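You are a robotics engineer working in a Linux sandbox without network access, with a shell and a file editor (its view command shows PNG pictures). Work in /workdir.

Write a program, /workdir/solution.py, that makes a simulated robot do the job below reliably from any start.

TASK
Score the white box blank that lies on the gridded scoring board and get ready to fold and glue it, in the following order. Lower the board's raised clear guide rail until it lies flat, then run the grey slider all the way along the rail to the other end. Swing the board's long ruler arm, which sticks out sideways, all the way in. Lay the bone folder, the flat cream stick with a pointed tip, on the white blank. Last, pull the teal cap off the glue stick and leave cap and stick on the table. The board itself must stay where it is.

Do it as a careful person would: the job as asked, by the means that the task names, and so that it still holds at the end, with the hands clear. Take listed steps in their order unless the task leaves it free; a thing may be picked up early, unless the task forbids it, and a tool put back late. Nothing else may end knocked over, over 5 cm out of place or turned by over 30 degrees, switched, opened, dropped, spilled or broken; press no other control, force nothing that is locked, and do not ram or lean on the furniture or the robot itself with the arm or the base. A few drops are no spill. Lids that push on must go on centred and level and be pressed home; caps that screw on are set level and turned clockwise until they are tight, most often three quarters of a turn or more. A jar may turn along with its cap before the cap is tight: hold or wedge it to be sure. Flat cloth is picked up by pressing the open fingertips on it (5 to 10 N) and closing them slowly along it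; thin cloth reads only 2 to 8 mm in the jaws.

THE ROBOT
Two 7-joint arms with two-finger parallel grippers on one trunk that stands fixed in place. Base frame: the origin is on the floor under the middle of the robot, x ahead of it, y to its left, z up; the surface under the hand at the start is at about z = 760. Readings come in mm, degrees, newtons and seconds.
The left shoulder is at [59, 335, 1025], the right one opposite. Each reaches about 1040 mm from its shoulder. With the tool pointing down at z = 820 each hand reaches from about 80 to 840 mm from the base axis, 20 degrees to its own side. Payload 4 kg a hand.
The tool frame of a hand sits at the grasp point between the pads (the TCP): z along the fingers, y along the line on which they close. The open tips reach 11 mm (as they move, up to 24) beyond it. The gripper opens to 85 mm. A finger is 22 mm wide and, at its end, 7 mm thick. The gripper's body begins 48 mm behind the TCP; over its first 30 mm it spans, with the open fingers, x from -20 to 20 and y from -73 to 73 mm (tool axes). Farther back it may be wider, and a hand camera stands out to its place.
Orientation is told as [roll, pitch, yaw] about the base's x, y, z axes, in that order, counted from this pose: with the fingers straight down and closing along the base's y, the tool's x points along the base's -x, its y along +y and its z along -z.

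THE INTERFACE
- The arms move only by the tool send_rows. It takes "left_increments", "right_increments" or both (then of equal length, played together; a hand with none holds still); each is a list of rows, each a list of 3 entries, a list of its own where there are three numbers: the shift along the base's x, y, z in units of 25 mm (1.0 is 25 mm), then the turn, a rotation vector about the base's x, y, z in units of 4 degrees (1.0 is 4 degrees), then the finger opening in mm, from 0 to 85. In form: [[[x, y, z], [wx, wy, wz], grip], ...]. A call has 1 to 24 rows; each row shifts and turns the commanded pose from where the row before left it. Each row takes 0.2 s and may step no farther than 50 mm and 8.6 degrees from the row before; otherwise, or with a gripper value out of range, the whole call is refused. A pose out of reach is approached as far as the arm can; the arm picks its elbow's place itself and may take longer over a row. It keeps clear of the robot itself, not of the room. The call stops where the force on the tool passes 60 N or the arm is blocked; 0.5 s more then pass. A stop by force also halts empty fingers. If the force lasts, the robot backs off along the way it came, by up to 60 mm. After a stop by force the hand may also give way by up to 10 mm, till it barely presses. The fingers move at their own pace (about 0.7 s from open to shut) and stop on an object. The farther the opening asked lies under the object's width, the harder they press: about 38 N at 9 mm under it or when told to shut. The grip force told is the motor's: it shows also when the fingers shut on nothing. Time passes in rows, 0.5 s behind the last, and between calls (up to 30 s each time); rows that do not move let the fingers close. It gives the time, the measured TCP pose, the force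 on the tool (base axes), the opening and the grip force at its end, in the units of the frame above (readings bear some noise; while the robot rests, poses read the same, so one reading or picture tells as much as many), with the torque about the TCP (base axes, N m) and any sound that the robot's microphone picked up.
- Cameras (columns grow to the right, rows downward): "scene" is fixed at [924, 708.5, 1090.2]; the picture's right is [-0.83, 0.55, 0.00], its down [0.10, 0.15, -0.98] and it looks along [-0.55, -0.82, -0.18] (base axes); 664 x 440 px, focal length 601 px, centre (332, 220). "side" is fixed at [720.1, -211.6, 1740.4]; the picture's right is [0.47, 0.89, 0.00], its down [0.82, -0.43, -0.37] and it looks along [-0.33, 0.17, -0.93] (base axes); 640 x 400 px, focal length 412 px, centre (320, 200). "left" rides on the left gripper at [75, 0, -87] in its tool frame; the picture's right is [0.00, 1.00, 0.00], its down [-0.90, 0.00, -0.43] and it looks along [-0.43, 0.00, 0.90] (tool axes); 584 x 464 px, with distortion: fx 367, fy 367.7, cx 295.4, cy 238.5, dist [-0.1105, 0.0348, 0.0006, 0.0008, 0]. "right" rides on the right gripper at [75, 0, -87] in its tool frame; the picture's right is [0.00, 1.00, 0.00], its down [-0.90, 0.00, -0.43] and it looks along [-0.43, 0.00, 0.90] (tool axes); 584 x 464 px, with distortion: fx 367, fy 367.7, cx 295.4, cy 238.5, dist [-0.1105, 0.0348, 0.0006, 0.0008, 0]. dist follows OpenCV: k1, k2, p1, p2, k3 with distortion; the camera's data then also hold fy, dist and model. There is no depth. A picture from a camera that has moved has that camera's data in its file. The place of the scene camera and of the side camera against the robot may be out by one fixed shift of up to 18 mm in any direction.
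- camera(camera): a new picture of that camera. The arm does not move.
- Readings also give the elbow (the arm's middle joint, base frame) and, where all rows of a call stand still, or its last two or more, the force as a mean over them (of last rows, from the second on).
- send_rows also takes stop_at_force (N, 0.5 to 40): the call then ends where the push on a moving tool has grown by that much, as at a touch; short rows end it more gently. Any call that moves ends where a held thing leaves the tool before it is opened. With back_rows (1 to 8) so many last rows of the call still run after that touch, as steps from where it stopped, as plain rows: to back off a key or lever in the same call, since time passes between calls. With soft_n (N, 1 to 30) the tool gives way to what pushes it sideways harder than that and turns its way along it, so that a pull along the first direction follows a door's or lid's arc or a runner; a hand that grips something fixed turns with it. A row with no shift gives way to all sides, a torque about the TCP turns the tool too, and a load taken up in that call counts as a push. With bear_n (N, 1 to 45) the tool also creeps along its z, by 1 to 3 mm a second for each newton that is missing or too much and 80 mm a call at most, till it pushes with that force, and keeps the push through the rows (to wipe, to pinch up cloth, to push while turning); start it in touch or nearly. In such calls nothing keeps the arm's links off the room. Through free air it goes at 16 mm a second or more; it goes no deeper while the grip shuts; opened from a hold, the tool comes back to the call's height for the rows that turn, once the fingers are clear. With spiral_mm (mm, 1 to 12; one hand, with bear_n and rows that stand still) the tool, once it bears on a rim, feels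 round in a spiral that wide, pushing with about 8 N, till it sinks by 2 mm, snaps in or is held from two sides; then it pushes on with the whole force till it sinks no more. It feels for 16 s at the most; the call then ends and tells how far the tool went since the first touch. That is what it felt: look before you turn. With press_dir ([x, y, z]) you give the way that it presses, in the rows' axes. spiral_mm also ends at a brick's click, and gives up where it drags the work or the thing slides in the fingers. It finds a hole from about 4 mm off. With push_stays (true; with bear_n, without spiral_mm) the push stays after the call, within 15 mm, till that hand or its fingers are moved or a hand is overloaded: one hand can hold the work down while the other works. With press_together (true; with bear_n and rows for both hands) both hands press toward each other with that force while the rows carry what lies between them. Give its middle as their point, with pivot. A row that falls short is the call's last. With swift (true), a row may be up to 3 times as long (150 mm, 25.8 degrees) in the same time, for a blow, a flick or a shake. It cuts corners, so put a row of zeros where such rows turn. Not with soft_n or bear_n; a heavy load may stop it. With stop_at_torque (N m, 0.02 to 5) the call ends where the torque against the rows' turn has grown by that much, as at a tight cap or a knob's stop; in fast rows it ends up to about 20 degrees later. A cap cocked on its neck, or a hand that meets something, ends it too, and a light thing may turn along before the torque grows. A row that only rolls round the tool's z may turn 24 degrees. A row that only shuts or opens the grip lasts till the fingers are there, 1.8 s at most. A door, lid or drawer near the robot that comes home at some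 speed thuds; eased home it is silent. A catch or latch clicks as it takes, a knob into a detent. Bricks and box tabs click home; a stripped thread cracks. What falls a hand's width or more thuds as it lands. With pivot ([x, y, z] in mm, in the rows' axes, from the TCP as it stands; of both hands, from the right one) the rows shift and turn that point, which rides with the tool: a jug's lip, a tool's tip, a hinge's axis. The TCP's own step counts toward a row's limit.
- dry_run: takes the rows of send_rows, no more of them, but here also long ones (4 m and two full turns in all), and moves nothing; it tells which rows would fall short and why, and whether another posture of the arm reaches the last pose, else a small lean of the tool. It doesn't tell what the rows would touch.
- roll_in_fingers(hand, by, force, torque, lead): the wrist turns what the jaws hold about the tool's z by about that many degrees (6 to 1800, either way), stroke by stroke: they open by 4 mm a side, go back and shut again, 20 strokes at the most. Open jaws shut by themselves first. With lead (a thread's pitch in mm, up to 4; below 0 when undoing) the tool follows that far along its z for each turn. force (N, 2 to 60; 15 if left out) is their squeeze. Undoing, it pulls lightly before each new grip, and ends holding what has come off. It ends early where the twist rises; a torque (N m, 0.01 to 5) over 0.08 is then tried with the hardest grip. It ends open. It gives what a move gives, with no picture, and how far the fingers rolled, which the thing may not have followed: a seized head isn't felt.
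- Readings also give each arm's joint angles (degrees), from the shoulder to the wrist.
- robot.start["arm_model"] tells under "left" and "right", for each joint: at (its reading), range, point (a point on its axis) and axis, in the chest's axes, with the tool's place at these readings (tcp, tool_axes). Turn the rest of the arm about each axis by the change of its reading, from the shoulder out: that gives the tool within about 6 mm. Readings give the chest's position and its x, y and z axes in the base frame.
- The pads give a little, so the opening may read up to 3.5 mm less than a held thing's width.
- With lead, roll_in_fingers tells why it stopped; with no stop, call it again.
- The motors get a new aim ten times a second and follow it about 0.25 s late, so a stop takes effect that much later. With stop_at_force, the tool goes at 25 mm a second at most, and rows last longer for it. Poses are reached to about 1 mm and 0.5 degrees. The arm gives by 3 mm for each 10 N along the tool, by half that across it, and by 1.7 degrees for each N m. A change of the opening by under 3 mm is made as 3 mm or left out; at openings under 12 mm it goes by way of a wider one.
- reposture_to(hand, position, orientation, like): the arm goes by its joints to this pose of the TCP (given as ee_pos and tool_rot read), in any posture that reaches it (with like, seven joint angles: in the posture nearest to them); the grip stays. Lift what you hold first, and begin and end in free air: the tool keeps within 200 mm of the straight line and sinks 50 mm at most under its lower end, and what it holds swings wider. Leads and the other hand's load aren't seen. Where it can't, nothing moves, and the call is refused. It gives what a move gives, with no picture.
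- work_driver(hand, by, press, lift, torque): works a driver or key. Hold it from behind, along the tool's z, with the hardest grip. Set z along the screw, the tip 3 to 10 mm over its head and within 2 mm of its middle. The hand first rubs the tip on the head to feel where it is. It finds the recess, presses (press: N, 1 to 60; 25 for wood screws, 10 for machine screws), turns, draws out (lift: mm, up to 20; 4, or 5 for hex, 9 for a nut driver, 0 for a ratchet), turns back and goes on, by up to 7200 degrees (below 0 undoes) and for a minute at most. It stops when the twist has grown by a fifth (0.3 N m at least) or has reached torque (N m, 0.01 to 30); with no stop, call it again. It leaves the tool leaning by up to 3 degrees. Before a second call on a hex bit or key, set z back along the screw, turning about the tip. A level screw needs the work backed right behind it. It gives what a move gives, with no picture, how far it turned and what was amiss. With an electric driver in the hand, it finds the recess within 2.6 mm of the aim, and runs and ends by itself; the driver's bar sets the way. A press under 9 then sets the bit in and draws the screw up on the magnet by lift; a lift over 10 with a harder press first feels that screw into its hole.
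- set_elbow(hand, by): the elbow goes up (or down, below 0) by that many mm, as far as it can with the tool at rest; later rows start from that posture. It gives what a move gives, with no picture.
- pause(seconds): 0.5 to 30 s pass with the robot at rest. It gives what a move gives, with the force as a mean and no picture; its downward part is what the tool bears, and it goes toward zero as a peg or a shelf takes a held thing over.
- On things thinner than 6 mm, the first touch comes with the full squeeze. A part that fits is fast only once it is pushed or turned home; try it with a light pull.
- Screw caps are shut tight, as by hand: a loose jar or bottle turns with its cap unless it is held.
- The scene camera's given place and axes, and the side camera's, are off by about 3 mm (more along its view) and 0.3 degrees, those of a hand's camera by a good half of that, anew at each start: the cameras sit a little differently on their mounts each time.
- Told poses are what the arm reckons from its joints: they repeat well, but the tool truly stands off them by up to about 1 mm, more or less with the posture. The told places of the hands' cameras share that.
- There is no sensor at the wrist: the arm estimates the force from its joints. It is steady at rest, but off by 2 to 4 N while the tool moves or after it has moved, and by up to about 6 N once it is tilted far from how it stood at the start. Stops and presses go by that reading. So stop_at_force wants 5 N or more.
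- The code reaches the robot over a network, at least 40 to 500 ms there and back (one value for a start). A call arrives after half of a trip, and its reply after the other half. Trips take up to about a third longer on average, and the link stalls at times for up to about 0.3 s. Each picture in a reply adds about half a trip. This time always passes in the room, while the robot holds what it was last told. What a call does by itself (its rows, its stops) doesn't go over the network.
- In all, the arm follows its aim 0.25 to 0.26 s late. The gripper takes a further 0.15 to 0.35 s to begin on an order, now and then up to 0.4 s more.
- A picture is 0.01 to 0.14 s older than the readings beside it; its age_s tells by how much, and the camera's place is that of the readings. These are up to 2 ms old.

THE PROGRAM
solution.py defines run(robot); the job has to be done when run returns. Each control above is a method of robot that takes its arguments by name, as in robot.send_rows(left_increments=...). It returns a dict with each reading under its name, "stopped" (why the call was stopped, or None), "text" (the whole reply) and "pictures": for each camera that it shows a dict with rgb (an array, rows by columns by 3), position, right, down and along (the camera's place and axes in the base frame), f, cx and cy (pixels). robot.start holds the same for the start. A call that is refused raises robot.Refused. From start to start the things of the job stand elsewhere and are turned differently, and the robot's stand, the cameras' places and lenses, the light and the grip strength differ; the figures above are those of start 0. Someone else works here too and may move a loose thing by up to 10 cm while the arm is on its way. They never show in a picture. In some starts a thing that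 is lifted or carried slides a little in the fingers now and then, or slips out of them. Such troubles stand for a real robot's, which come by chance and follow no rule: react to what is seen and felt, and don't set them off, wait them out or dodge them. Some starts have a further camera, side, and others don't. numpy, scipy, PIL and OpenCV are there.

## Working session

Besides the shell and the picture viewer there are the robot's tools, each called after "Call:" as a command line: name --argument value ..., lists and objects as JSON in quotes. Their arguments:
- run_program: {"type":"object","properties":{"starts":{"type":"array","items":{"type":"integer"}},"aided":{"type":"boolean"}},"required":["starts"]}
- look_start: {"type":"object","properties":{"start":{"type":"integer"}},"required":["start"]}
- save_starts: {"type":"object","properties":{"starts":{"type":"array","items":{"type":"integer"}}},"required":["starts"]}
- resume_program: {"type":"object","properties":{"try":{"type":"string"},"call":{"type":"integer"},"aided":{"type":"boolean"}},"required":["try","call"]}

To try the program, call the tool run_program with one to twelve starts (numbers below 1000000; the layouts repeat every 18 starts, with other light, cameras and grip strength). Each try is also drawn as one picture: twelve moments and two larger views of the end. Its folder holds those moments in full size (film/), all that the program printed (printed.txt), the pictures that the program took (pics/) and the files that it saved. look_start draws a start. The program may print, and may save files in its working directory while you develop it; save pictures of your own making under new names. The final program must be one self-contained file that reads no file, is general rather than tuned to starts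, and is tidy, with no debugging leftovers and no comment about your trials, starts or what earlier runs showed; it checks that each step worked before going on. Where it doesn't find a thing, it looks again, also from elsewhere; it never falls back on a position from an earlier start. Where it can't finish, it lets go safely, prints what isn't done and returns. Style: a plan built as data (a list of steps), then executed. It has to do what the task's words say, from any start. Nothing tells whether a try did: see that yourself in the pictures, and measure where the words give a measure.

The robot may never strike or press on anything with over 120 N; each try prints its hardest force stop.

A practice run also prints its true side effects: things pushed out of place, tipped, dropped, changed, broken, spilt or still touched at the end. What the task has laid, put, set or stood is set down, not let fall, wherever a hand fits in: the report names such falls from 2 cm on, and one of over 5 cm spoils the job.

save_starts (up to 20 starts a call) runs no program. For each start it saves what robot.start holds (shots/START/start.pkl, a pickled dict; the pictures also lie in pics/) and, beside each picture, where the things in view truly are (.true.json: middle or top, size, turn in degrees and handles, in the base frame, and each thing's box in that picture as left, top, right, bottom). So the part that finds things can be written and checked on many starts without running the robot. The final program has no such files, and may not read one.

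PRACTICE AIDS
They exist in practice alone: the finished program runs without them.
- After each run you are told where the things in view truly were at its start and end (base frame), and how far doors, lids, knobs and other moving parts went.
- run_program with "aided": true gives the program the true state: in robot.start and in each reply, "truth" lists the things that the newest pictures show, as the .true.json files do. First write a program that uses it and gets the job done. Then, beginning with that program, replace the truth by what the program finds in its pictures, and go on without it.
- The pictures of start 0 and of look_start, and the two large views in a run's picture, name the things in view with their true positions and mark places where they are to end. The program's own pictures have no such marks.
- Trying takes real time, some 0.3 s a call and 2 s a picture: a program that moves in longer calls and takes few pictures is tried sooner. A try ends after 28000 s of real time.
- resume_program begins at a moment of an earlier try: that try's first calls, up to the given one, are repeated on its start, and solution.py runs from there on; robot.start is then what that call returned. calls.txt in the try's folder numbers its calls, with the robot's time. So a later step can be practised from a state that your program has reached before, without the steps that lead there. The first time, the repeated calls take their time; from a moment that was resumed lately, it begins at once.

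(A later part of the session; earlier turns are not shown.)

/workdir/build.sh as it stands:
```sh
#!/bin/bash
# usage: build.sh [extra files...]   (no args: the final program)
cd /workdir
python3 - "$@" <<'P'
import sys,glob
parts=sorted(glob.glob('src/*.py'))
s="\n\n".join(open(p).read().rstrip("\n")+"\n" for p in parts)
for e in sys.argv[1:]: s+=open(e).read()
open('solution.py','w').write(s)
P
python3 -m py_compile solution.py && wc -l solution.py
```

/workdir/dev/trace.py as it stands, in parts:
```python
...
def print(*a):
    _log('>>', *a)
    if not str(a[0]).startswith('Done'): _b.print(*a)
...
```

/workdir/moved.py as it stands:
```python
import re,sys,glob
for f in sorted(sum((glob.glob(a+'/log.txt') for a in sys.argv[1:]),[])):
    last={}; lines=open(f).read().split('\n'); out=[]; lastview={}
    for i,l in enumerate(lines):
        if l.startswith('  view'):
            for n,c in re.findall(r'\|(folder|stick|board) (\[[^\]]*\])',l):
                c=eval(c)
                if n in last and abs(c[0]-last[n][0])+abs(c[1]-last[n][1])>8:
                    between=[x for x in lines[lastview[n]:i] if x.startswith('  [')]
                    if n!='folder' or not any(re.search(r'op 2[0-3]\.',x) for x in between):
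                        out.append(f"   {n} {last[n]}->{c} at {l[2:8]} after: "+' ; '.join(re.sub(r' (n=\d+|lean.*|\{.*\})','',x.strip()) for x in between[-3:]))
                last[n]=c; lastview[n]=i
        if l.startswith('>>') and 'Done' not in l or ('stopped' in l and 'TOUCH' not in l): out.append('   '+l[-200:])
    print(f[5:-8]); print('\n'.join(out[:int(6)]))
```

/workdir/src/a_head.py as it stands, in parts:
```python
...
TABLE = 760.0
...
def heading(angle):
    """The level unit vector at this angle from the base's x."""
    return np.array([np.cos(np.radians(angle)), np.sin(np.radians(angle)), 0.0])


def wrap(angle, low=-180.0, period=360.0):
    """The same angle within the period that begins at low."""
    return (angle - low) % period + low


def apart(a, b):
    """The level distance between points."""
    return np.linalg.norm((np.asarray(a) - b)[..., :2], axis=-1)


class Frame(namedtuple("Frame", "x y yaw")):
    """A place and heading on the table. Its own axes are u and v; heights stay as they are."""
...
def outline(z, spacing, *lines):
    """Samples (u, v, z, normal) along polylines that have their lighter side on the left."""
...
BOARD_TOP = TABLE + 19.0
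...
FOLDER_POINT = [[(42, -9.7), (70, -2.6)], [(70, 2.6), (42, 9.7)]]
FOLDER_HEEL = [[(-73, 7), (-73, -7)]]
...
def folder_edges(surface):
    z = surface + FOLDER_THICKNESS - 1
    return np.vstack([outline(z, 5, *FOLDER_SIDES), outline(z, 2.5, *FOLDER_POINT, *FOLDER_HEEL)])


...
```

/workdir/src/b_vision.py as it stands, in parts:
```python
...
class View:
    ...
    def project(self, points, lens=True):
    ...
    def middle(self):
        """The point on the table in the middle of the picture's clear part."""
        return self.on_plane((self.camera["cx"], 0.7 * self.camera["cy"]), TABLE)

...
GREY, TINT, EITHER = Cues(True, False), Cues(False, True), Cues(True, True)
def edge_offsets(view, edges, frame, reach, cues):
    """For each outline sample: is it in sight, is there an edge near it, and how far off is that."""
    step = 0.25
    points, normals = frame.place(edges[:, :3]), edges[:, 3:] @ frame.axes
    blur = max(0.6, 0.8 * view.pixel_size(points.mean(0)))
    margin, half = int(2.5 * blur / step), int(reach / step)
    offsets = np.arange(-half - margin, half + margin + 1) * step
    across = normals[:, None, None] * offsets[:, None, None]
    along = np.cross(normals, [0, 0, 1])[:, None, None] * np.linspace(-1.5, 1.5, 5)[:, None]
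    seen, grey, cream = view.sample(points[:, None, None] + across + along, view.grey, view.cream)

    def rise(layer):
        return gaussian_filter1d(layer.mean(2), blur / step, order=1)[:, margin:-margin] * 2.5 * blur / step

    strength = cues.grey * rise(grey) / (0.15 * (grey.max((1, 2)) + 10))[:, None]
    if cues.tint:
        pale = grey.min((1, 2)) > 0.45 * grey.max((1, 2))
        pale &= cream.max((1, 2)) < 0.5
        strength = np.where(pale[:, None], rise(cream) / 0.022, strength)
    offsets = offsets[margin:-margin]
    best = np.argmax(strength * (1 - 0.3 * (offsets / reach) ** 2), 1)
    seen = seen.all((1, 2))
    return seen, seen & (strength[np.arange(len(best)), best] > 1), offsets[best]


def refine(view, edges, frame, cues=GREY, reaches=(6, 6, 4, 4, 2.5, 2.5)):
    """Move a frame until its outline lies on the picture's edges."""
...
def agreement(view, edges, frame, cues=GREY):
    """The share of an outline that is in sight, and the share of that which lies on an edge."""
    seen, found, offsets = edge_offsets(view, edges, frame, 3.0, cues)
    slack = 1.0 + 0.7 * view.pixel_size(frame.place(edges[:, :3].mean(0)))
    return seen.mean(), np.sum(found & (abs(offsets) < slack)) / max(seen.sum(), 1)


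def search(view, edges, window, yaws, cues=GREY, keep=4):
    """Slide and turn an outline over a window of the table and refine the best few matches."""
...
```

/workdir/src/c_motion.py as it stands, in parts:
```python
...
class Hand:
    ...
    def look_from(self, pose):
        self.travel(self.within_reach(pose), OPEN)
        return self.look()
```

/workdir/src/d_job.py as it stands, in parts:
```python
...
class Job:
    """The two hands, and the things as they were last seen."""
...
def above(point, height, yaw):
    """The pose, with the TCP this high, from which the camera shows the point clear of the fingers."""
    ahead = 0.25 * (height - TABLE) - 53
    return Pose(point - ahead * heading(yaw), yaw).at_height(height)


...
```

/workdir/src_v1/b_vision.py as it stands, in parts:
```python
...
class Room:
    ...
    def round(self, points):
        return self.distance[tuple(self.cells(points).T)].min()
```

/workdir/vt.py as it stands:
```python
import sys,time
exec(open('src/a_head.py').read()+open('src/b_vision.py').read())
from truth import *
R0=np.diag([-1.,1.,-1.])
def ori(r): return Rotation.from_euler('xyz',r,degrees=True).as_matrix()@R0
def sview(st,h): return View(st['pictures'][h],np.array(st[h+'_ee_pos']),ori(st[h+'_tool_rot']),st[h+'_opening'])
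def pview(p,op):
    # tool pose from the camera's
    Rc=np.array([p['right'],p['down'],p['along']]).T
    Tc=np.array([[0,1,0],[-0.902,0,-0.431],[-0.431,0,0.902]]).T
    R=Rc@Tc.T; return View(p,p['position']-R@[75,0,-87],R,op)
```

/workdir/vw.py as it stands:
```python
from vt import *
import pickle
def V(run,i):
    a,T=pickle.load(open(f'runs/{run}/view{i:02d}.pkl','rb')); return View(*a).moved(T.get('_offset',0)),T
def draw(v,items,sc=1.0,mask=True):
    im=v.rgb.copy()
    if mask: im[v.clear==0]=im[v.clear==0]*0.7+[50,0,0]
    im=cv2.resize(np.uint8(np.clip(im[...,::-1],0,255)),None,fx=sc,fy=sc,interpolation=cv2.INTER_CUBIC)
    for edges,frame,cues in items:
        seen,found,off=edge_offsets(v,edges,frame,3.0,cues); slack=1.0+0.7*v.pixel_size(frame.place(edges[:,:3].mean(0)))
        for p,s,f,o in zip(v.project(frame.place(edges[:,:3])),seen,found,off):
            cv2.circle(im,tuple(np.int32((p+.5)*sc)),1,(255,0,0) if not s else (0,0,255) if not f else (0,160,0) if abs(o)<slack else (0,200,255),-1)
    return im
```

```bash
cd /workdir && python3 moved.py 'runs/012_start*' | cut -c1-330; echo; grep -n -A14 "Done: swing the ruler all" runs/012_start111/log.txt | sed 's/ F \[.*//' | cut -c1-150; echo; grep -n -A22 "Done: swing the ruler half" runs/012_start116/log.txt | sed 's/ J \[.*//; s/|folder.*|board/|board/' | cut -c1-150;  grep "gauge" runs/012*/log.txt | cut -c9-100
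```

```text
012_start101
   folder [516, -268, 763]->[510, -306, 763] at view10 after: [104.1] right  -> [512.7, -271.3, 820.8] yaw -142.4
   folder [510, -306, 763]->[507, -319, 763] at view11 after: [105.9] right  -> [513.5, -270.8, 910.3] yaw -142.4 ; [106.9] right  -> [508.5, -299.8, 895.0] yaw -143.0 ; [107.7] right  -> [509.1, -299.6, 896.0] yaw -142.9
012_start102

012_start105
   folder [576, -473, 763]->[578, -380, 763] at view13 after: [162.2] right  -> [576.6, -476.4, 820.0] yaw -86.4
   0] right n=15  -> [615.9, -37.6, 814.3] yaw 0.9 lean -0.2 op 0.0 F [0.7, -1.2, 1.0] J [10, 64, -47, 59, 44, 73, 130] E [432, -275, 1214] stopped in row 15 (right hand): the held thing left the tool []
   >> lay the bone folder on the blank: the right hand did not get there: stopped in row 15 (right hand): the held thing left the tool; the commanded pose is now the measured one
   08.2] left n=11  -> [596.2, 264.8, 798.8] yaw 209.8 lean 0.0 op 15.1 F [-1.6, 0.5, 0.2] J [12, 46, 9, 85, -8, 49, -30] E [360, 273, 1314] stopped in row 11 (left hand): the held thing left the tool []
   >> pull the cap off the glue stick: the left hand did not get there: stopped in row 11 (left hand): the held thing left the tool; the commanded pose is now the measured one
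012_start110
   folder [419, -457, 763]->[471, -407, 763] at view13 after: [157.1] right  -> [412.6, -451.6, 820.4] yaw -40.7
012_start111
   >> lay the bone folder on the blank: the fingers do not get round the bone folder
   >> lay the bone folder on the blank: the fingers do not get round the bone folder
   >> lay the bone folder on the blank: the fingers do not get round the bone folder
   >> lay the bone folder on the blank: the fingers do not get round the bone folder
   >> lay the bone folder on the blank: the fingers do not get round the bone folder
   >> lay the bone folder on the blank: the fingers do not get round the bone folder
012_start112

012_start113

012_start114
   folder [405, -411, 763]->[390, -458, 763] at view13 after: [150.9] right  -> [398.6, -411.4, 820.3] yaw -163.0
012_start115
   p_at_force': 9} -> [602.2, 10.3, 816.3] yaw -178.7 lean 0.1 op 0.0 F [-0.2, 0.1, -0.6] J [29, 57, -6, 57, 5, 66, -34] E [371, -161, 1253] stopped in row 1 (right hand): the held thing left the tool []
   >> lay the bone folder on the blank: the right hand did not get there: stopped in row 1 (right hand): the held thing left the tool; the commanded pose is now the measured one
012_start116


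68:>> Done: swing the ruler all the way in
69-  [131.0] right n=6  -> [499.2, 5.8, 954.4] yaw -90.2 lean 0.1 op 84.8
70-  view10 right |folder [342, -400, 763] -169.0 |stick [435, 280, 801] -90.0 |cap [435, 280, 839] -90.0 |board [500, 0, 774] -90.0 |slider [353, 78,
71-     find_board -> F(499.8,-0.4,-0.1) (0.2s)
72-     find_blank -> F(509.4,19.7,1.1) (0.2s)
73-  [135.7] right n=15  -> [348.0, -399.2, 895.9] yaw -169.2 lean -0.1 op 84.8
74-  [136.6] right n=1  -> [348.5, -398.9, 895.8] yaw -169.1 lean -0.1 op 84.8
75-  view11 right |folder [342, -400, 763] -169.0 |stick [435, 280, 801] -90.0 |cap [435, 280, 839] -90.0 |slider [353, 78, 787] 305.0 |ruler [442, -1
76-     find_folder -> (F(341.5,-398.6,190.8),760.00) (0.4s)
77-  [138.8] right n=3  -> [346.9, -397.1, 820.3] yaw -169.1 lean 0.0 op 84.8
78-  view12 right |folder [342, -400, 763] -169.0 |stick [435, 280, 801] -90.0 |cap [435, 280, 839] -90.0 |slider [353, 78, 787] 305.0 |ruler [442, -1
79-     find_folder -> None (0.2s)
80-  [140.8] right n=3  -> [346.9, -396.8, 909.8] yaw -169.1 lean -0.2 op 84.8
81-  [144.1] right n=13  -> [341.0, -409.1, 930.4] yaw -90.3 lean 0.2 op 84.8
82-  view13 right |folder [342, -400, 763] -169.0 |stick [435, 280, 801] -90.0 |cap [435, 280, 839] -90.0 |slider [353, 78, 787] 305.0 |ruler [442, -1

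64:>> Done: swing the ruler half way in
65-  [115.9] right n=9  -> [628.6, -378.6, 930.3] yaw -90.2 lean 0.2 op 85.3 F [-1.6, 0.7, 0.2]
66-  view09 right |folder [633, -365, 763] -75.0 |stick [535, 280, 801] -90.0 |cap [535, 280, 839] -90.0 |slider [453, 78, 787] 305.0 |ruler [512, -17
67-     find_folder -> (F(630.2,-367.1,284.9),760.00) (1.0s)
68->> Done: see that the ruler's way is still clear
69-  [119.7] right n=10  -> [499.6, -223.8, 816.5] yaw -48.6 lean -0.2 op 0.0 F [-1.1, -1.1, 0.7]
70-  [121.4] right n=5 {'stop_at_force': 9} -> [497.8, -224.8, 792.6] yaw -48.0 lean -0.2 op 0.0 F [0.6, -0.2, 0.6]
71-  [126.5] right n=23 {'stop_at_force': 9} -> [564.4, -157.3, 792.3] yaw -6.5 lean 0.3 op 0.0 F [-1.9, -0.8, 0.6]
72-  [128.3] right n=6 {'stop_at_force': 9} -> [566.9, -150.3, 791.9] yaw -2.5 lean -0.2 op 0.0 F [-1.1, -1.7, 1.6]
73-  [129.3] right n=2  -> [565.6, -156.3, 816.2] yaw -2.0 lean 0.3 op 0.0 F [0.1, 0.9, -1.2]
74-  [130.7] right n=3  -> [566.8, -155.5, 910.6] yaw -2.0 lean 0.2 op 0.0 F [-0.6, 0.0, -0.7]
75-  [134.1] right n=14  -> [527.5, -137.4, 954.9] yaw -90.1 lean 0.0 op 85.3 F [-0.4, -1.9, -0.2]
76-  view10 right |board [600, 0, 774] -90.0 |slider [453, 78, 787] 305.0 |ruler [542, -120, 773] 83.3
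77-     find_board -> F(598.6,-3.3,-0.1) (0.2s)
78-     find_ruler -> 83.40 (0.1s)
79-  [138.1] right n=15  -> [562.2, -164.9, 816.6] yaw -6.9 lean 0.1 op 0.0 F [-0.9, 0.7, 1.6]
80-  [139.7] right n=5 {'stop_at_force': 9} -> [562.9, -165.2, 791.9] yaw -6.4 lean 0.1 op 0.0 F [-1.5, 0.0, 1.0]
81-  [141.1] right n=4 {'stop_at_force': 9} -> [564.5, -149.3, 792.8] yaw -6.8 lean -0.2 op 0.0 F [-2.2, -1.6, 0.8]
82-  [143.1] right n=7 {'stop_at_force': 9} -> [567.5, -139.8, 792.6] yaw -2.4 lean -0.2 op 0.0 F [-1.0, -3.9, 2.1]
83-  [144.1] right n=2  -> [567.1, -156.5, 816.7] yaw -1.9 lean 0.4 op 0.0 F [-1.1, -0.2, 0.3]
84-  [145.4] right n=3  -> [566.7, -156.3, 910.1] yaw -1.9 lean 0.4 op 0.0 F [0.1, 0.3, 0.0]
85-  [148.8] right n=14  -> [529.1, -137.1, 955.5] yaw -90.2 lean -0.2 op 84.8 F [-0.5, -1.5, 1.0]
86-  view11 right |board [600, 3, 774] -90.0 |slider [454, 81, 788] 305.0 |ruler [543, -110, 773] 88.0
_start101/log.txt:     gauge_on_board -> (F(552.0,1.8,-0.1),6.00) (4.1s)
_start101/log.txt:     gauge_on_board -> (F(550.7,1.1,0.0),3.00) (4.6s)
_start102/log.txt:     gauge_on_board -> (F(597.1,-50.7,-0.3),0.00) (5.4s)
_start102/log.txt:     gauge_on_board -> (F(598.4,-51.3,-0.5),-6.00) (5.2s)
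_start105/log.txt:     gauge_on_board -> (F(600.1,-48.7,-0.0),0.00) (5.1s)
_start105/log.txt:     gauge_on_board -> (F(600.0,-52.8,-0.4),0.00) (5.3s)
_start110/log.txt:     gauge_on_board -> (F(500.6,1.3,-0.3),3.00) (5.2s)
_start110/log.txt:     gauge_on_board -> (F(500.6,1.8,0.0),3.00) (5.1s)
_start111/log.txt:     gauge_on_board -> (F(499.8,0.1,-0.2),0.00) (5.0s)
_start111/log.txt:     gauge_on_board -> (F(497.6,-2.6,0.2),0.00) (5.4s)
_start112/log.txt:     gauge_on_board -> (F(601.8,2.3,0.1),0.00) (4.3s)
_start112/log.txt:     gauge_on_board -> (F(602.4,-1.1,0.0),3.00) (4.8s)
_start113/log.txt:     gauge_on_board -> (F(546.3,-50.6,-0.1),3.00) (4.0s)
_start113/log.txt:     gauge_on_board -> (F(549.5,-52.4,-0.3),0.00) (4.6s)
_start114/log.txt:     gauge_on_board -> (F(499.0,-50.7,-0.2),0.00) (4.4s)
_start114/log.txt:     gauge_on_board -> (F(501.0,-50.3,-0.1),3.00) (4.3s)
_start115/log.txt:     gauge_on_board -> (F(598.9,-1.3,-0.1),1.50) (3.9s)
_start115/log.txt:     gauge_on_board -> (F(601.3,-0.3,-0.1),3.00) (4.7s)
_start116/log.txt:     gauge_on_board -> (F(598.5,-2.8,-0.1),4.50) (4.2s)
_start116/log.txt:     gauge_on_board -> (F(602.1,-5.8,0.0),0.00) (4.8s)
```

```bash
cd /workdir && cat > t21.py <<'E'
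from vw import *
ims=[]
for a in sys.argv[1:]:
    run,i=a.split(':'); v,T=V(run,int(i)); t=T['bone folder']; F=Frame(t['centre'][0],t['centre'][1],t['yaw']); s=TABLE if t['centre'][2]<770 else BOARD_TOP
    e=folder_edges(s); f=refine(v,e,F,EITHER); print(a,t['centre'],t['yaw'],t.get('tilt'),np.round(f.frame,1),np.round(f[1:],2),[np.round(agreement(v,outline(e[0,2],2.5,l),f.frame,EITHER),2) for l in FOLDER_POINT])
    ims.append(draw(v,[(e,f.frame,EITHER)],1.2))
if len(ims)%2: ims.append(ims[0]*0)
cv2.imwrite('v/a.png',np.vstack([np.hstack(ims[i:i+2]) for i in range(0,len(ims),2)]))
E
python3 t21.py 012_start111:12 012_start111:11; for r in runs/012*; do echo $r $(grep find_ruler $r/log.txt | awk '{print $3}') / $(grep find_slider $r/log.txt | awk '{print $3}'); done
```

```text
012_start111:12 [342.0, -400.0, 763.0] -169.0 0 [ 341.4 -398.4 -169.2] [1.   0.84] [array([1. , 0.5]), array([1.  , 0.58])]
012_start111:11 [342.0, -400.0, 763.0] -169.0 0 [ 341.5 -398.6 -169.2] [1.   0.87] [array([1.  , 0.58]), array([1.  , 0.67])]
runs/012_start101 0.00 44.40 88.10 / 157.40 -145.60 -146.60
runs/012_start102 -0.20 41.60 85.40 88.00 / 157.80 -147.00
runs/012_start105 -0.10 43.80 88.00 / 157.80 -145.00 -146.80
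runs/012_start110 0.00 43.80 88.10 / 157.40 -145.40 -147.20
runs/012_start111 0.00 43.10 88.10 / 157.80 -147.00
runs/012_start112 0.00 44.60 88.00 / 157.60 -142.60 -147.00
runs/012_start113 -0.10 42.10 88.00 / 157.40 -145.20 -147.00
runs/012_start114 -0.10 43.00 88.00 / 157.60 -144.40 -147.00
runs/012_start115 -0.20 42.70 85.00 88.00 / 157.60 -144.60 -146.40
runs/012_start116 -0.10 41.60 83.40 88.10 / 157.60 -142.60 -147.00
```

View /workdir/v/a.png

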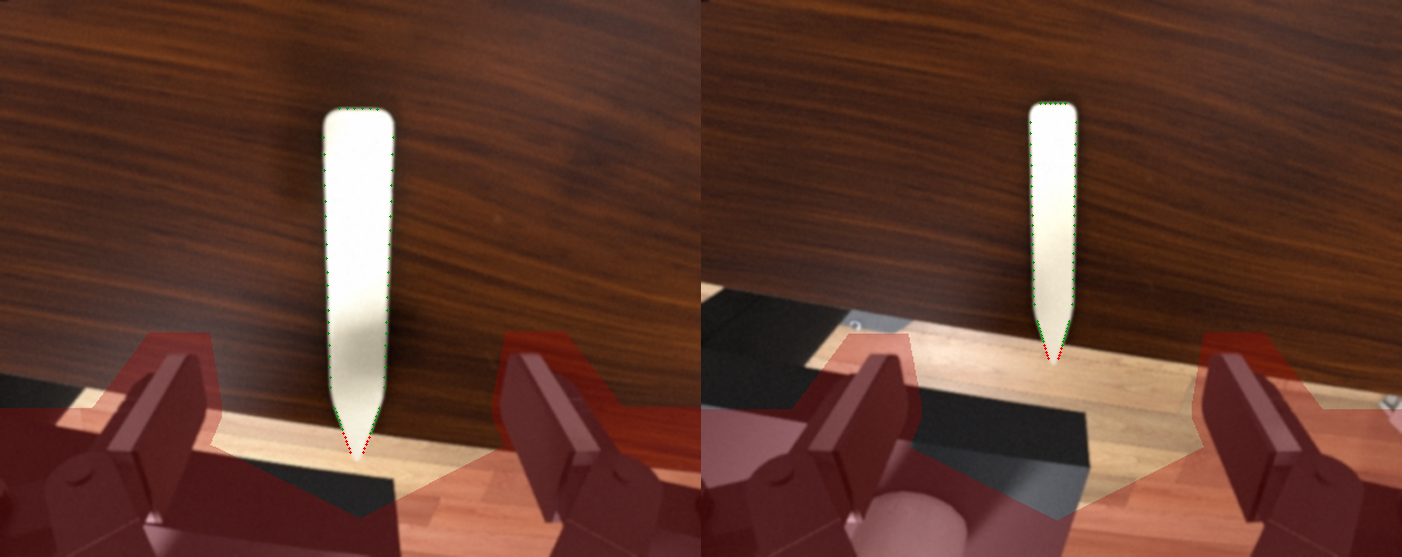

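```bash
cd /workdir && cat t11.py; python3 - <<'E'
def sub(path, old, new):
    s=open(path).read(); assert s.count(old)==1,(path,old,s.count(old)); open(path,'w').write(s.replace(old,new))
sub('src/b_vision.py','''        strength = np.where(pale[:, None], rise(cream) / 0.022, strength)
''','''        tint = rise(cream) / 0.022
        strength = np.where(pale[:, None], np.maximum(tint, -0.4 * cues.grey * tint), strength)
''')
E
python3 t21.py 012_start111:12 012_start111:11; nproc
```

```text
from vw import *
import glob
for f in sorted(glob.glob(sys.argv[1]))[::int(sys.argv[2])]:
    a,T=pickle.load(open(f,'rb'))
    if a[0]['position'][1]>60 and 'bone folder' not in T: continue
    v=View(*a); m=v.middle(); w=0.7*(v.camera['position'][2]-760); q=T.get('bone folder'); true=false=None
    for surface in (760,779):
        e=folder_edges(surface)
        for g in search(v,e,(m[0]-w,m[0]+w,m[1]-w,m[1]+w),np.arange(0,360,4.),EITHER):
            r=(round(g.support,2),round(g.seen,2),[round(float(agreement(v,outline(surface+5,2.5,l),g.frame,EITHER)[1]),1) for l in FOLDER_POINT+FOLDER_HEEL],surface)
            r=tuple(float(x) if isinstance(x,np.floating) else x for x in r)
            if q and apart(g.frame.origin,q['centre'])<25 and abs(wrap(g.frame.yaw-q['yaw']))<10:
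                if abs(q['centre'][2]-3-surface)<9 and (true is None or r>true[0]): true=(r,(g.frame.origin-q['centre'])[:2].round().tolist())
            elif g.seen>0.7 and (false is None or r>false[0]): false=(r,np.round(g.frame).tolist())
    print(f[5:-4].replace('_start','/').replace('view',''),'z%d'%a[1][2],'T',true,'F',false)
012_start111:12 [342.0, -400.0, 763.0] -169.0 0 [ 341.4 -398.4 -169.2] [1. 1.] [array([1., 1.]), array([1., 1.])]
012_start111:11 [342.0, -400.0, 763.0] -169.0 0 [ 341.5 -398.6 -169.3] [1. 1.] [array([1., 1.]), array([1., 1.])]
2
```

```bash
cd /workdir && cat > t22.py <<'E'
# folder detector over every saved view in which it was asked for: worst true scores, best false scores, misses
from vw import *
import glob,re
TR=[];FA=[];n=0
for f in sorted(sum((glob.glob(p+'/log.txt') for p in sys.argv[1:]),[])):
    L=open(f).read().split('\n'); run=f.split('/')[1]; seenposes=set()
    for l in L:
        m=re.match(r'  view(\d+) (\w+)',l)
        if not m or m.group(2)!='right': continue
        i=int(m.group(1)); v,T=V(run,i); key=tuple(np.round(v.camera['position']/8))+tuple(T.get('bone folder',{}).get('centre',[]))
        if key in seenposes or 'bone folder' not in T: continue
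        seenposes.add(key); n+=1
        c=v.middle(); w=0.7*(v.camera['position'][2]-760); q=T['bone folder']; true=None
        for surface in (760,779):
            e=folder_edges(surface)
            for g in search(v,e,(c[0]-w,c[0]+w,c[1]-w,c[1]+w),np.arange(0,360,4.),EITHER):
                r=(round(float(g.support),2),round(float(g.seen),2),[round(float(agreement(v,outline(surface+5,2.5,l),g.frame,EITHER)[1]),1) for l in FOLDER_POINT+FOLDER_HEEL],surface,run,i)
                if apart(g.frame.origin,q['centre'])<25 and abs(wrap(g.frame.yaw-q['yaw']))<10:
                    if abs(q['centre'][2]-3-surface)<9 and g.seen>0.7 and (true is None or r>true): true=r
                elif g.seen>0.7: FA.append(r+(np.round(g.frame).tolist(),round(float(apart(g.frame.origin,q['centre'])))))
        if true: TR.append(true)
print(n,'views',len(TR),'true'); [print(' T',r) for r in sorted(TR)[:6]]; [print(' F',r) for r in sorted(FA)[::-1][:5]]; [print(' Fp',r) for r in sorted(r for r in FA if min(r[2][:2])>0.45)[::-1][:6]]
E
time python3 t22.py 'runs/012_start10*' 'runs/012_start11[0-2]'; grep -n -A30 "Done: lay the bone" runs/012_start105/log.txt | sed 's/ J \[.*\] E \[[^]]*\]//; s/|folder[^|]*//; s/|board.*//' | cut -c1-170
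```

```text
84 views 55 true
 T (0.6, 1.0, [0.0, 0.5, 0.0], 760, '012_start101', 1)
 T (0.93, 1.0, [1.0, 1.0, 1.0], 760, '012_start101', 6)
 T (0.99, 1.0, [1.0, 1.0, 1.0], 760, '012_start101', 15)
 T (1.0, 0.8, [1.0, 1.0, 0.0], 760, '012_start112', 7)
 T (1.0, 0.89, [1.0, 1.0, 0.0], 760, '012_start110', 14)
 T (1.0, 1.0, [1.0, 1.0, 1.0], 760, '012_start101', 7)
 F (0.91, 1.0, [0.8, 0.8, 1.0], 779, '012_start101', 15, [512.0, -304.0, 37.0], 27)
 F (0.85, 0.77, [0.2, 1.0, 0.3], 760, '012_start105', 30, [565.0, -169.0, 179.0], 139)
 F (0.85, 0.77, [0.2, 0.8, 0.5], 760, '012_start102', 15, [562.0, -171.0, 179.0], 139)
 F (0.85, 0.77, [0.2, 0.8, 0.5], 760, '012_start101', 22, [517.0, -118.0, 179.0], 138)
 F (0.84, 0.79, [0.2, 0.5, 0.5], 760, '012_start110', 18, [466.0, -118.0, 178.0], 138)
 Fp (0.91, 1.0, [0.8, 0.8, 1.0], 779, '012_start101', 15, [512.0, -304.0, 37.0], 27)
 Fp (0.81, 0.77, [0.5, 0.5, 0.0], 760, '012_start101', 18, [495.0, -117.0, 179.0], 215)
 Fp (0.75, 0.86, [0.5, 0.6, 0.0], 760, '012_start102', 1, [450.0, -251.0, 271.0], 210)
 Fp (0.74, 0.99, [0.8, 0.6, 0.0], 779, '012_start112', 1, [461.0, -223.0, 269.0], 111)
 Fp (0.74, 0.99, [0.5, 0.5, 0.0], 760, '012_start112', 1, [457.0, -246.0, 270.0], 112)
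 Fp (0.7, 1.0, [0.9, 0.7, 0.0], 779, '012_start111', 1, [332.0, -13.0, 274.0], 387)
172:>> Done: lay the bone folder on the blank
173-  [277.8] right n=15  -> [418.7, -430.7, 1019.8] yaw -90.1 lean -0.1 op 85.3 F [-1.4, -1.8, -0.2]  []
174-  [281.4] left n=14  -> [605.1, 290.5, 1029.8] yaw 180.3 lean -0.1 op 85.3 F [-1.2, 0.9, 0.8]  []
175-  view31 left |stick [535, 230, 801] -90.0 |cap [535, 230, 839] -90.0 
176-     find_cylinders -> ([535.3, 230.1, 760.0],0.90) (0.1s)
177-     find_cylinders -> ([509.8, 218.9, 760.0],0.85) (0.0s)
178-     find_stick -> ([535.3, 230.1, 760.0],True,None) (0.2s)
179-     plan_uncapping -> (29.88,[596.0, 265.0, 760.0]) (0.1s)
180-  [284.4] left n=6  -> [534.6, 230.4, 945.4] yaw 209.9 lean -0.1 op 85.3 F [0.5, 1.0, -1.3]  []
181-  [289.8] right n=22  -> [479.1, 198.0, 848.3] yaw 30.1 lean 55.2 op 60.1 F [2.7, -1.1, -0.9]  []
182-  view32 left |stick [535, 230, 801] -90.0 |cap [535, 230, 839] -90.0 
183-     find_cylinders -> ([535.2, 230.8, 760.0],0.94) (0.1s)
184-     find_cylinders -> ([521.1, 223.1, 760.0],0.82) (0.0s)
185-     find_stick -> ([535.2, 230.8, 760.0],True,None) (0.1s)
186-  [294.2] right n=14 {'stop_at_force': 9} -> [527.9, 226.5, 808.4] yaw 30.0 lean 54.9 op 60.1 F [2.1, -2.3, -0.7]  []
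187-  view33 left |stick [535, 230, 801] -90.0 |cap [535, 230, 839] -90.0 
188-     find_cylinders -> ([535.2, 230.9, 760.0],0.94) (0.1s)
189-     find_cylinders -> ([521.1, 223.0, 760.0],0.82) (0.0s)
190-     find_stick -> ([535.2, 230.9, 760.0],True,None) (0.1s)
191-  [296.6] right n=1  -> [527.8, 226.5, 808.9] yaw 30.0 lean 55.0 op 23.8 F [2.1, -2.2, -0.5]  []
192-  [298.3] left n=4  -> [535.7, 230.6, 887.5] yaw 209.9 lean 0.0 op 50.0 F [-0.4, -0.5, 0.6]  []
193-  [300.7] left n=7 {'stop_at_force': 9} -> [535.2, 231.1, 852.5] yaw 209.9 lean 0.2 op 50.0 F [-0.1, 0.7, 0.5]  []
194-  [302.3] left n=1  -> [535.3, 230.9, 852.8] yaw 209.8 lean 0.2 op 24.5 F [0.1, 0.1, 0.4]  []
195-  [305.2] left n=10  -> [534.6, 230.8, 878.2] yaw 209.8 lean -0.1 op 24.5 F [-1.5, 0.3, -1.9]  []
196-  [308.2] left n=11  -> [596.2, 264.8, 798.8] yaw 209.8 lean 0.0 op 15.1 F [-1.6, 0.5, 0.2] stopped in row 11 (left hand): the held thing left the tool []
197->> pull the cap off the glue stick: the left hand did not get there: stopped in row 11 (left hand): the held thing left the tool; the commanded pose is now the measur
198-  [311.1] left n=10  -> [596.1, 265.1, 909.9] yaw 209.8 lean -0.1 op 15.1 F [0.9, 2.3, -2.1]  []
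199-  [312.8] right n=1  -> [528.2, 226.5, 808.8] yaw 30.0 lean 54.9 op 40.0 F [2.8, -3.4, 0.0]  []
200-  [314.9] right n=6  -> [478.2, 198.0, 849.1] yaw 30.0 lean 55.0 op 40.0 F [3.0, -5.3, -1.1]  []
201-  [316.4] right n=2  -> [478.5, 197.9, 910.2] yaw 30.0 lean 54.9 op 40.0 F [0.8, -1.7, -0.4]  []
202-  [321.5] right n=21  -> [419.7, -430.3, 1019.7] yaw -89.9 lean 0.3 op 85.3 F [0.5, -2.8, 0.3]  []
real	2m0.080s
user	1m59.933s
sys	0m0.279s
```

```bash
cd /workdir && python3 - <<'E'
from vw import *
v,T=V('012_start105',34); print(T['glue stick cap']); print(T['glue stick'])
c=np.int32(v.project(np.array(T['glue stick cap']['centre']))); im=cv2.resize(np.uint8(v.camera['rgb'][max(c[1]-100,0):c[1]+100,c[0]-130:c[0]+130,::-1]),None,fx=4,fy=4,interpolation=cv2.INTER_CUBIC); cv2.imwrite('v/a.png',im)
E
grep -n "" runs/012_start105/calls.txt | sed -n '132,142p' | cut -c1-130; tail -12 runs/012_start105/log.txt | cut -c1-140
```

```text
{'name': 'glue stick cap', 'centre': [575.0, 253.0, 772.0], 'size': [24.0, 24.0, 26.0], 'yaw': -60.0, 'tilt': 90, 'foot_top_z': [756.0, 788.0]}
{'name': 'glue stick', 'centre': [535.0, 230.0, 801.0], 'size': [24.0, 24.0, 83.0], 'yaw': -90.0, 'tilt': 0, 'foot_top_z': [760.0, 843.0]}
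132:132 296.6 s send_rows
133:133 298.3 s send_rows
134:134 300.7 s send_rows
135:135 302.3 s send_rows
136:136 305.2 s send_rows
137:137 308.2 s send_rows
138:138 311.1 s send_rows
139:139 312.8 s send_rows
140:140 314.9 s send_rows
141:141 316.4 s send_rows
142:142 321.5 s send_rows
     find_cylinders -> ([577.4, 252.8, 760.0],0.89) (0.1s)
     find_cylinders -> ([536.2, 230.8, 760.0],0.76) (0.2s)
     find_stick -> ([536.2, 230.8, 760.0],False,[577.4, 252.8, 760.0]) (0.4s)
  [328.1] left n=2  -> [641.0, 231.1, 989.6] yaw 179.6 lean 0.4 op 85.3 F [0.3, -1.0, -0.3] J [11, 42, 3, 56, -2, 83, -8] E [336, 283, 1339]
  view36 left |folder [611, -38, 782] -179.0 |stick [535, 230, 801] -90.0 |cap [575, 253, 772] -60.0 tilt 90 |board [600, -50, 774] -90.0 |s
     find_cylinders -> ([535.5, 230.8, 760.0],0.39) (0.2s)
     find_cylinders -> ([577.0, 253.2, 760.0],0.89) (0.1s)
     find_cylinders -> ([535.5, 230.8, 760.0],0.77) (0.2s)
     find_stick -> ([535.5, 230.8, 760.0],False,[577.0, 253.2, 760.0]) (0.5s)
>> Done: pull the cap off the glue stick
  [332.8] left n=14  -> [419.2, 429.8, 1019.6] yaw 90.2 lean -0.3 op 85.3 F [0.3, 0.2, -1.3] J [-27, 11, -13, 100, 2, 70, 103] E [129, 371, 
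>> Done: take the hands away
```

View /workdir/v/a.png

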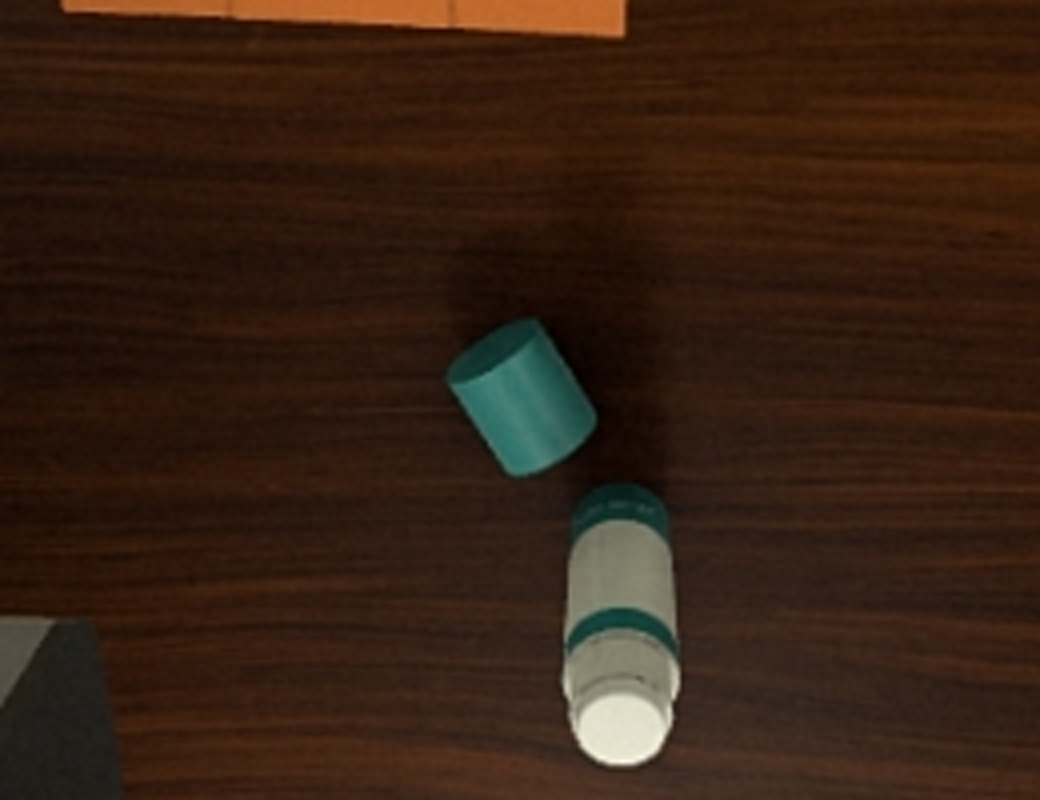

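```bash
cd /workdir && cat > dev/e8.py <<'E'

def run(robot):
    job = Job(robot); L = job.left
    c = np.array([575., 253., 0])
    for yaw in (30, 90, 120, 165, 210, 255):
        L.look_from(above(c + 60 * heading(yaw - 180) * 1.0, TABLE + 150, yaw))
    L.look_from(above(c, TABLE + 150, 210))
    L.look_from(above(c, TABLE + 150, 120))
E
./build.sh dev/trace.py dev/e8.py
```

```text
1160 solution.py
```

Call:
resume_program --try "012_start105" --call 142 --aided true

```text
start 105: the program ran to its end; ended at 352 s after 17 calls; force stops 0; side effects: glue stick/cap tipped; picture: runs/013_start105/film.png
truly, at the start (base frame, mm): clear guide rail middle [602.0, 65.0, 813.0], turned to 91.0 degrees (shut 0.0, open 92.0); scoring slider middle [758.0, 70.0, 823.0], slid to 0.0 (shut 0.0, open 305.0); swing-out ruler middle [454.0, -245.0, 773.0], turned to 0.0 degrees (shut 88.0, open 0.0); bone folder middle [576.0, -473.0, 763.0], turned 94.0 degrees; white box blank middle [610.0, -30.0, 779.0], its own corners [[501.0, 28.0, 779.0], [503.0, -93.0, 779.0], [719.0, -88.0, 779.0], [717.0, 32.0, 779.0]], 100% lying open; glue stick middle [535.0, 230.0, 801.0], turned -90.0 degrees; glue stick cap middle [535.0, 230.0, 839.0], turned -90.0 degrees; scoring button middle [758.0, 77.0, 822.0], slid to -0.0 (shut 0.0, open 2.0); scoring board middle [600.0, -50.0, 774.0], turned -90.0 degrees; orange box blank middle [765.0, 285.0, 760.0], its own corners [[660.0, 351.0, 761.0], [654.0, 230.0, 761.0], [870.0, 219.0, 761.0], [876.0, 339.0, 761.0]], 100% lying open; scored card base middle [760.0, 445.0, 760.0], its own corners [[650.0, 511.0, 761.0], [655.0, 371.0, 761.0], [870.0, 379.0, 761.0], [866.0, 518.0, 761.0]], 100% lying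 open
truly, at the end (base frame, mm): clear guide rail middle [602.0, 37.0, 782.0], turned to -0.0 degrees (shut 0.0, open 92.0); scoring slider middle [453.0, 28.0, 787.0], slid to 305.0 (shut 0.0, open 305.0); swing-out ruler middle [542.0, -163.0, 773.0], turned to 88.0 degrees (shut 88.0, open 0.0); bone folder middle [611.0, -38.0, 782.0], turned -179.0 degrees; white box blank middle [610.0, -30.0, 779.0], its own corners [[501.0, 28.0, 779.0], [503.0, -92.0, 779.0], [719.0, -88.0, 779.0], [717.0, 33.0, 779.0]], 100% lying open; glue stick middle [535.0, 230.0, 801.0], turned -90.0 degrees; glue stick cap middle [575.0, 253.0, 772.0], turned -60.0 degrees; orange box blank middle [765.0, 285.0, 760.0], its own corners [[660.0, 351.0, 761.0], [654.0, 230.0, 761.0], [870.0, 219.0, 761.0], [876.0, 339.0, 761.0]], 100% lying open; scoring button middle [453.0, 28.0, 795.0], slid to -0.0 (shut 0.0, open 2.0); scored card base middle [760.0, 445.0, 760.0], its own corners [[650.0, 511.0, 761.0], [655.0, 371.0, 761.0], [870.0, 379.0, 761.0], [866.0, 518.0, 761.0]], 100% lying open; scoring board middle [600.0, -50.0, 774.0], turned -90.0 degrees; pulpboard coaster middle [685.0, -540.0, 761.0], turned -88.0 degrees; purple card sheet middle [760.0, 615.0, 760.0], its own corners [[655.0, 688.0, 761.0], [650.0, 549.0, 761.0], [866.0, 541.0, 761.0], [870.0, 681.0, 761.0]], 100% lying open; punch ram middle [990.0, 285.0, 785.0], slid to -0.0 (shut 0.0, open 11.0); rubber stamp middle [772.0, -555.0, 773.0], turned -81.0 degrees; yellow card strip middle [985.0, 205.0, 760.0], its own corners [[914.0, 222.0, 761.0], [917.0, 177.0, 761.0], [1056.0, 187.0, 761.0], [1053.0, 232.0, 761.0]], 100% lying open
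truly, parts that move: clear guide rail turns from 0 (shut) to 92 (open) degrees: 91 at the start, -0 to 91 on the way, -0 at the end; scoring slider slides from 0 (shut) to 305 (open) mm: 0 at the start, 0 to 305 on the way, 305 at the end; swing-out ruler turns from 88 (shut) to 0 (open) degrees: 0 at the start, 0 to 88 on the way, 88 at the end; scoring button slides from 0 (shut) to 2 (open) mm: -0 at the start, -0 to -0 on the way, -0 at the end; punch ram slides from 0 (shut) to 11 (open) mm: -0 at the start, -0 to -0 on the way, -0 at the end; punch lever turns from 0 (shut) to 8 (open) degrees: -0 at the start, -0 to -0 on the way, -0 at the end; black ink pad lid turns from 0 (shut) to 150 (open) degrees: -0 at the start, -0 to -0 on the way, -0 at the end
```

```bash
cd /workdir && cat > capcrop.py <<'E'
from vw import *
import glob
ims=[]
for f in sum((sorted(glob.glob(a)) for a in sys.argv[1:]),[]):
    v,T=V(f.split('/')[1],int(f[-6:-4]))
    if 'glue stick cap' not in T: continue
    c=np.int32(v.project(np.array(T['glue stick cap']['centre'])))+60; rgb=np.pad(v.camera['rgb'],((60,60),(60,60),(0,0)))
    im=cv2.resize(np.uint8(rgb[c[1]-45:c[1]+45,c[0]-45:c[0]+45,::-1]),(315,315),interpolation=cv2.INTER_CUBIC)
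    cv2.putText(im,f[5:8]+' '+f[-6:-4]+' t%s'%T['glue stick cap']['tilt'],(3,15),0,0.5,(0,255,255)); ims.append(im)
while len(ims)%4: ims.append(ims[0]*0)
cv2.imwrite('v/a.png',np.vstack([np.hstack(ims[i:i+4]) for i in range(0,len(ims),4)]))
E
python3 capcrop.py 'runs/013*/view*.pkl'
```

```text
(no output)
```

View /workdir/v/a.png

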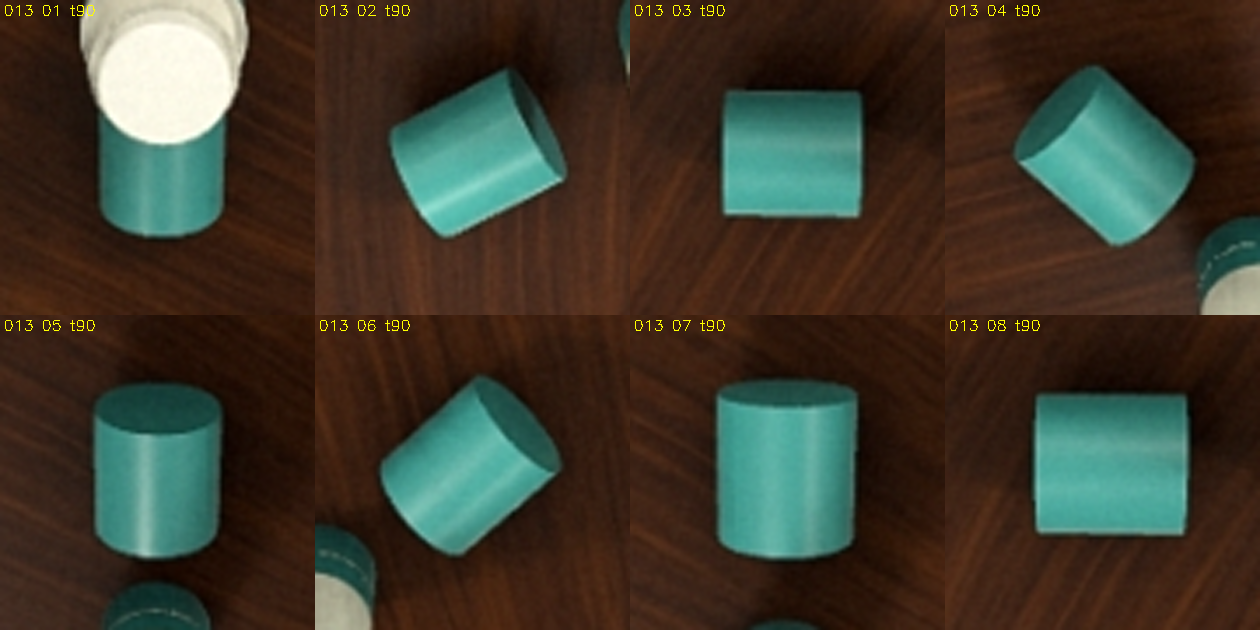

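```bash
cd /workdir && cat > dev/e8.py <<'E'

def run(robot):
    job = Job(robot); L = job.left
    c = np.array([575., 253., 0])
    for yaw, back in ((0, 150), (60, 150), (70, 190), (210, 140)):
        L.look_from(above(c - back * heading(yaw), TABLE + 150, yaw))
E
./build.sh dev/trace.py dev/e8.py
```

```text
1158 solution.py
```

Call:
resume_program --try "012_start105" --call 142 --aided true

```text
start 105: the program ran to its end; ended at 342 s after 9 calls; force stops 0; side effects: glue stick/cap tipped; picture: runs/014_start105/film.png
truly, at the start (base frame, mm): clear guide rail middle [602.0, 65.0, 813.0], turned to 91.0 degrees (shut 0.0, open 92.0); scoring slider middle [758.0, 70.0, 823.0], slid to 0.0 (shut 0.0, open 305.0); swing-out ruler middle [454.0, -245.0, 773.0], turned to 0.0 degrees (shut 88.0, open 0.0); bone folder middle [576.0, -473.0, 763.0], turned 94.0 degrees; white box blank middle [610.0, -30.0, 779.0], its own corners [[501.0, 28.0, 779.0], [503.0, -93.0, 779.0], [719.0, -88.0, 779.0], [717.0, 32.0, 779.0]], 100% lying open; glue stick middle [535.0, 230.0, 801.0], turned -90.0 degrees; glue stick cap middle [535.0, 230.0, 839.0], turned -90.0 degrees; scoring button middle [758.0, 77.0, 822.0], slid to -0.0 (shut 0.0, open 2.0); scoring board middle [600.0, -50.0, 774.0], turned -90.0 degrees; orange box blank middle [765.0, 285.0, 760.0], its own corners [[660.0, 351.0, 761.0], [654.0, 230.0, 761.0], [870.0, 219.0, 761.0], [876.0, 339.0, 761.0]], 100% lying open; scored card base middle [760.0, 445.0, 760.0], its own corners [[650.0, 511.0, 761.0], [655.0, 371.0, 761.0], [870.0, 379.0, 761.0], [866.0, 518.0, 761.0]], 100% lying open
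truly, at the end (base frame, mm): clear guide rail middle [602.0, 37.0, 782.0], turned to -0.0 degrees (shut 0.0, open 92.0); scoring slider middle [453.0, 28.0, 787.0], slid to 305.0 (shut 0.0, open 305.0); swing-out ruler middle [542.0, -163.0, 773.0], turned to 88.0 degrees (shut 88.0, open 0.0); bone folder middle [611.0, -38.0, 782.0], turned -179.0 degrees; white box blank middle [610.0, -30.0, 779.0], its own corners [[501.0, 28.0, 779.0], [503.0, -92.0, 779.0], [719.0, -88.0, 779.0], [717.0, 33.0, 779.0]], 100% lying open; glue stick middle [535.0, 230.0, 801.0], turned -90.0 degrees; orange box blank middle [765.0, 285.0, 760.0], its own corners [[660.0, 351.0, 761.0], [654.0, 230.0, 761.0], [870.0, 219.0, 761.0], [876.0, 339.0, 761.0]], 100% lying open; glue stick cap middle [575.0, 253.0, 772.0], turned -60.0 degrees; scored card base middle [760.0, 445.0, 760.0], its own corners [[650.0, 511.0, 761.0], [655.0, 371.0, 761.0], [870.0, 379.0, 761.0], [866.0, 518.0, 761.0]], 100% lying open; punch ram middle [990.0, 285.0, 785.0], slid to -0.0 (shut 0.0, open 11.0); pencil middle [925.0, 500.0, 764.0], turned -85.0 degrees; purple card sheet middle [760.0, 615.0, 760.0], its own corners [[655.0, 688.0, 761.0], [650.0, 549.0, 761.0], [866.0, 541.0, 761.0], [870.0, 681.0, 761.0]], 100% lying open; punch lever middle [1012.0, 285.0, 801.0], turned to -0.0 degrees (shut 0.0, open 8.0); yellow card strip middle [985.0, 205.0, 760.0], its own corners [[914.0, 222.0, 761.0], [917.0, 177.0, 761.0], [1056.0, 187.0, 761.0], [1053.0, 232.0, 761.0]], 100% lying open; circle punch middle [1016.0, 285.0, 775.0], turned -90.0 degrees; scoring board middle [600.0, -50.0, 774.0], turned -90.0 degrees
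truly, parts that move: clear guide rail turns from 0 (shut) to 92 (open) degrees: 91 at the start, -0 to 91 on the way, -0 at the end; scoring slider slides from 0 (shut) to 305 (open) mm: 0 at the start, 0 to 305 on the way, 305 at the end; swing-out ruler turns from 88 (shut) to 0 (open) degrees: 0 at the start, 0 to 88 on the way, 88 at the end; scoring button slides from 0 (shut) to 2 (open) mm: -0 at the start, -0 to -0 on the way, -0 at the end; punch ram slides from 0 (shut) to 11 (open) mm: -0 at the start, -0 to -0 on the way, -0 at the end; punch lever turns from 0 (shut) to 8 (open) degrees: -0 at the start, -0 to -0 on the way, -0 at the end
```

```bash
cd /workdir && python3 capcrop.py 'runs/014*/view*.pkl'
```

```text
(no output)
```

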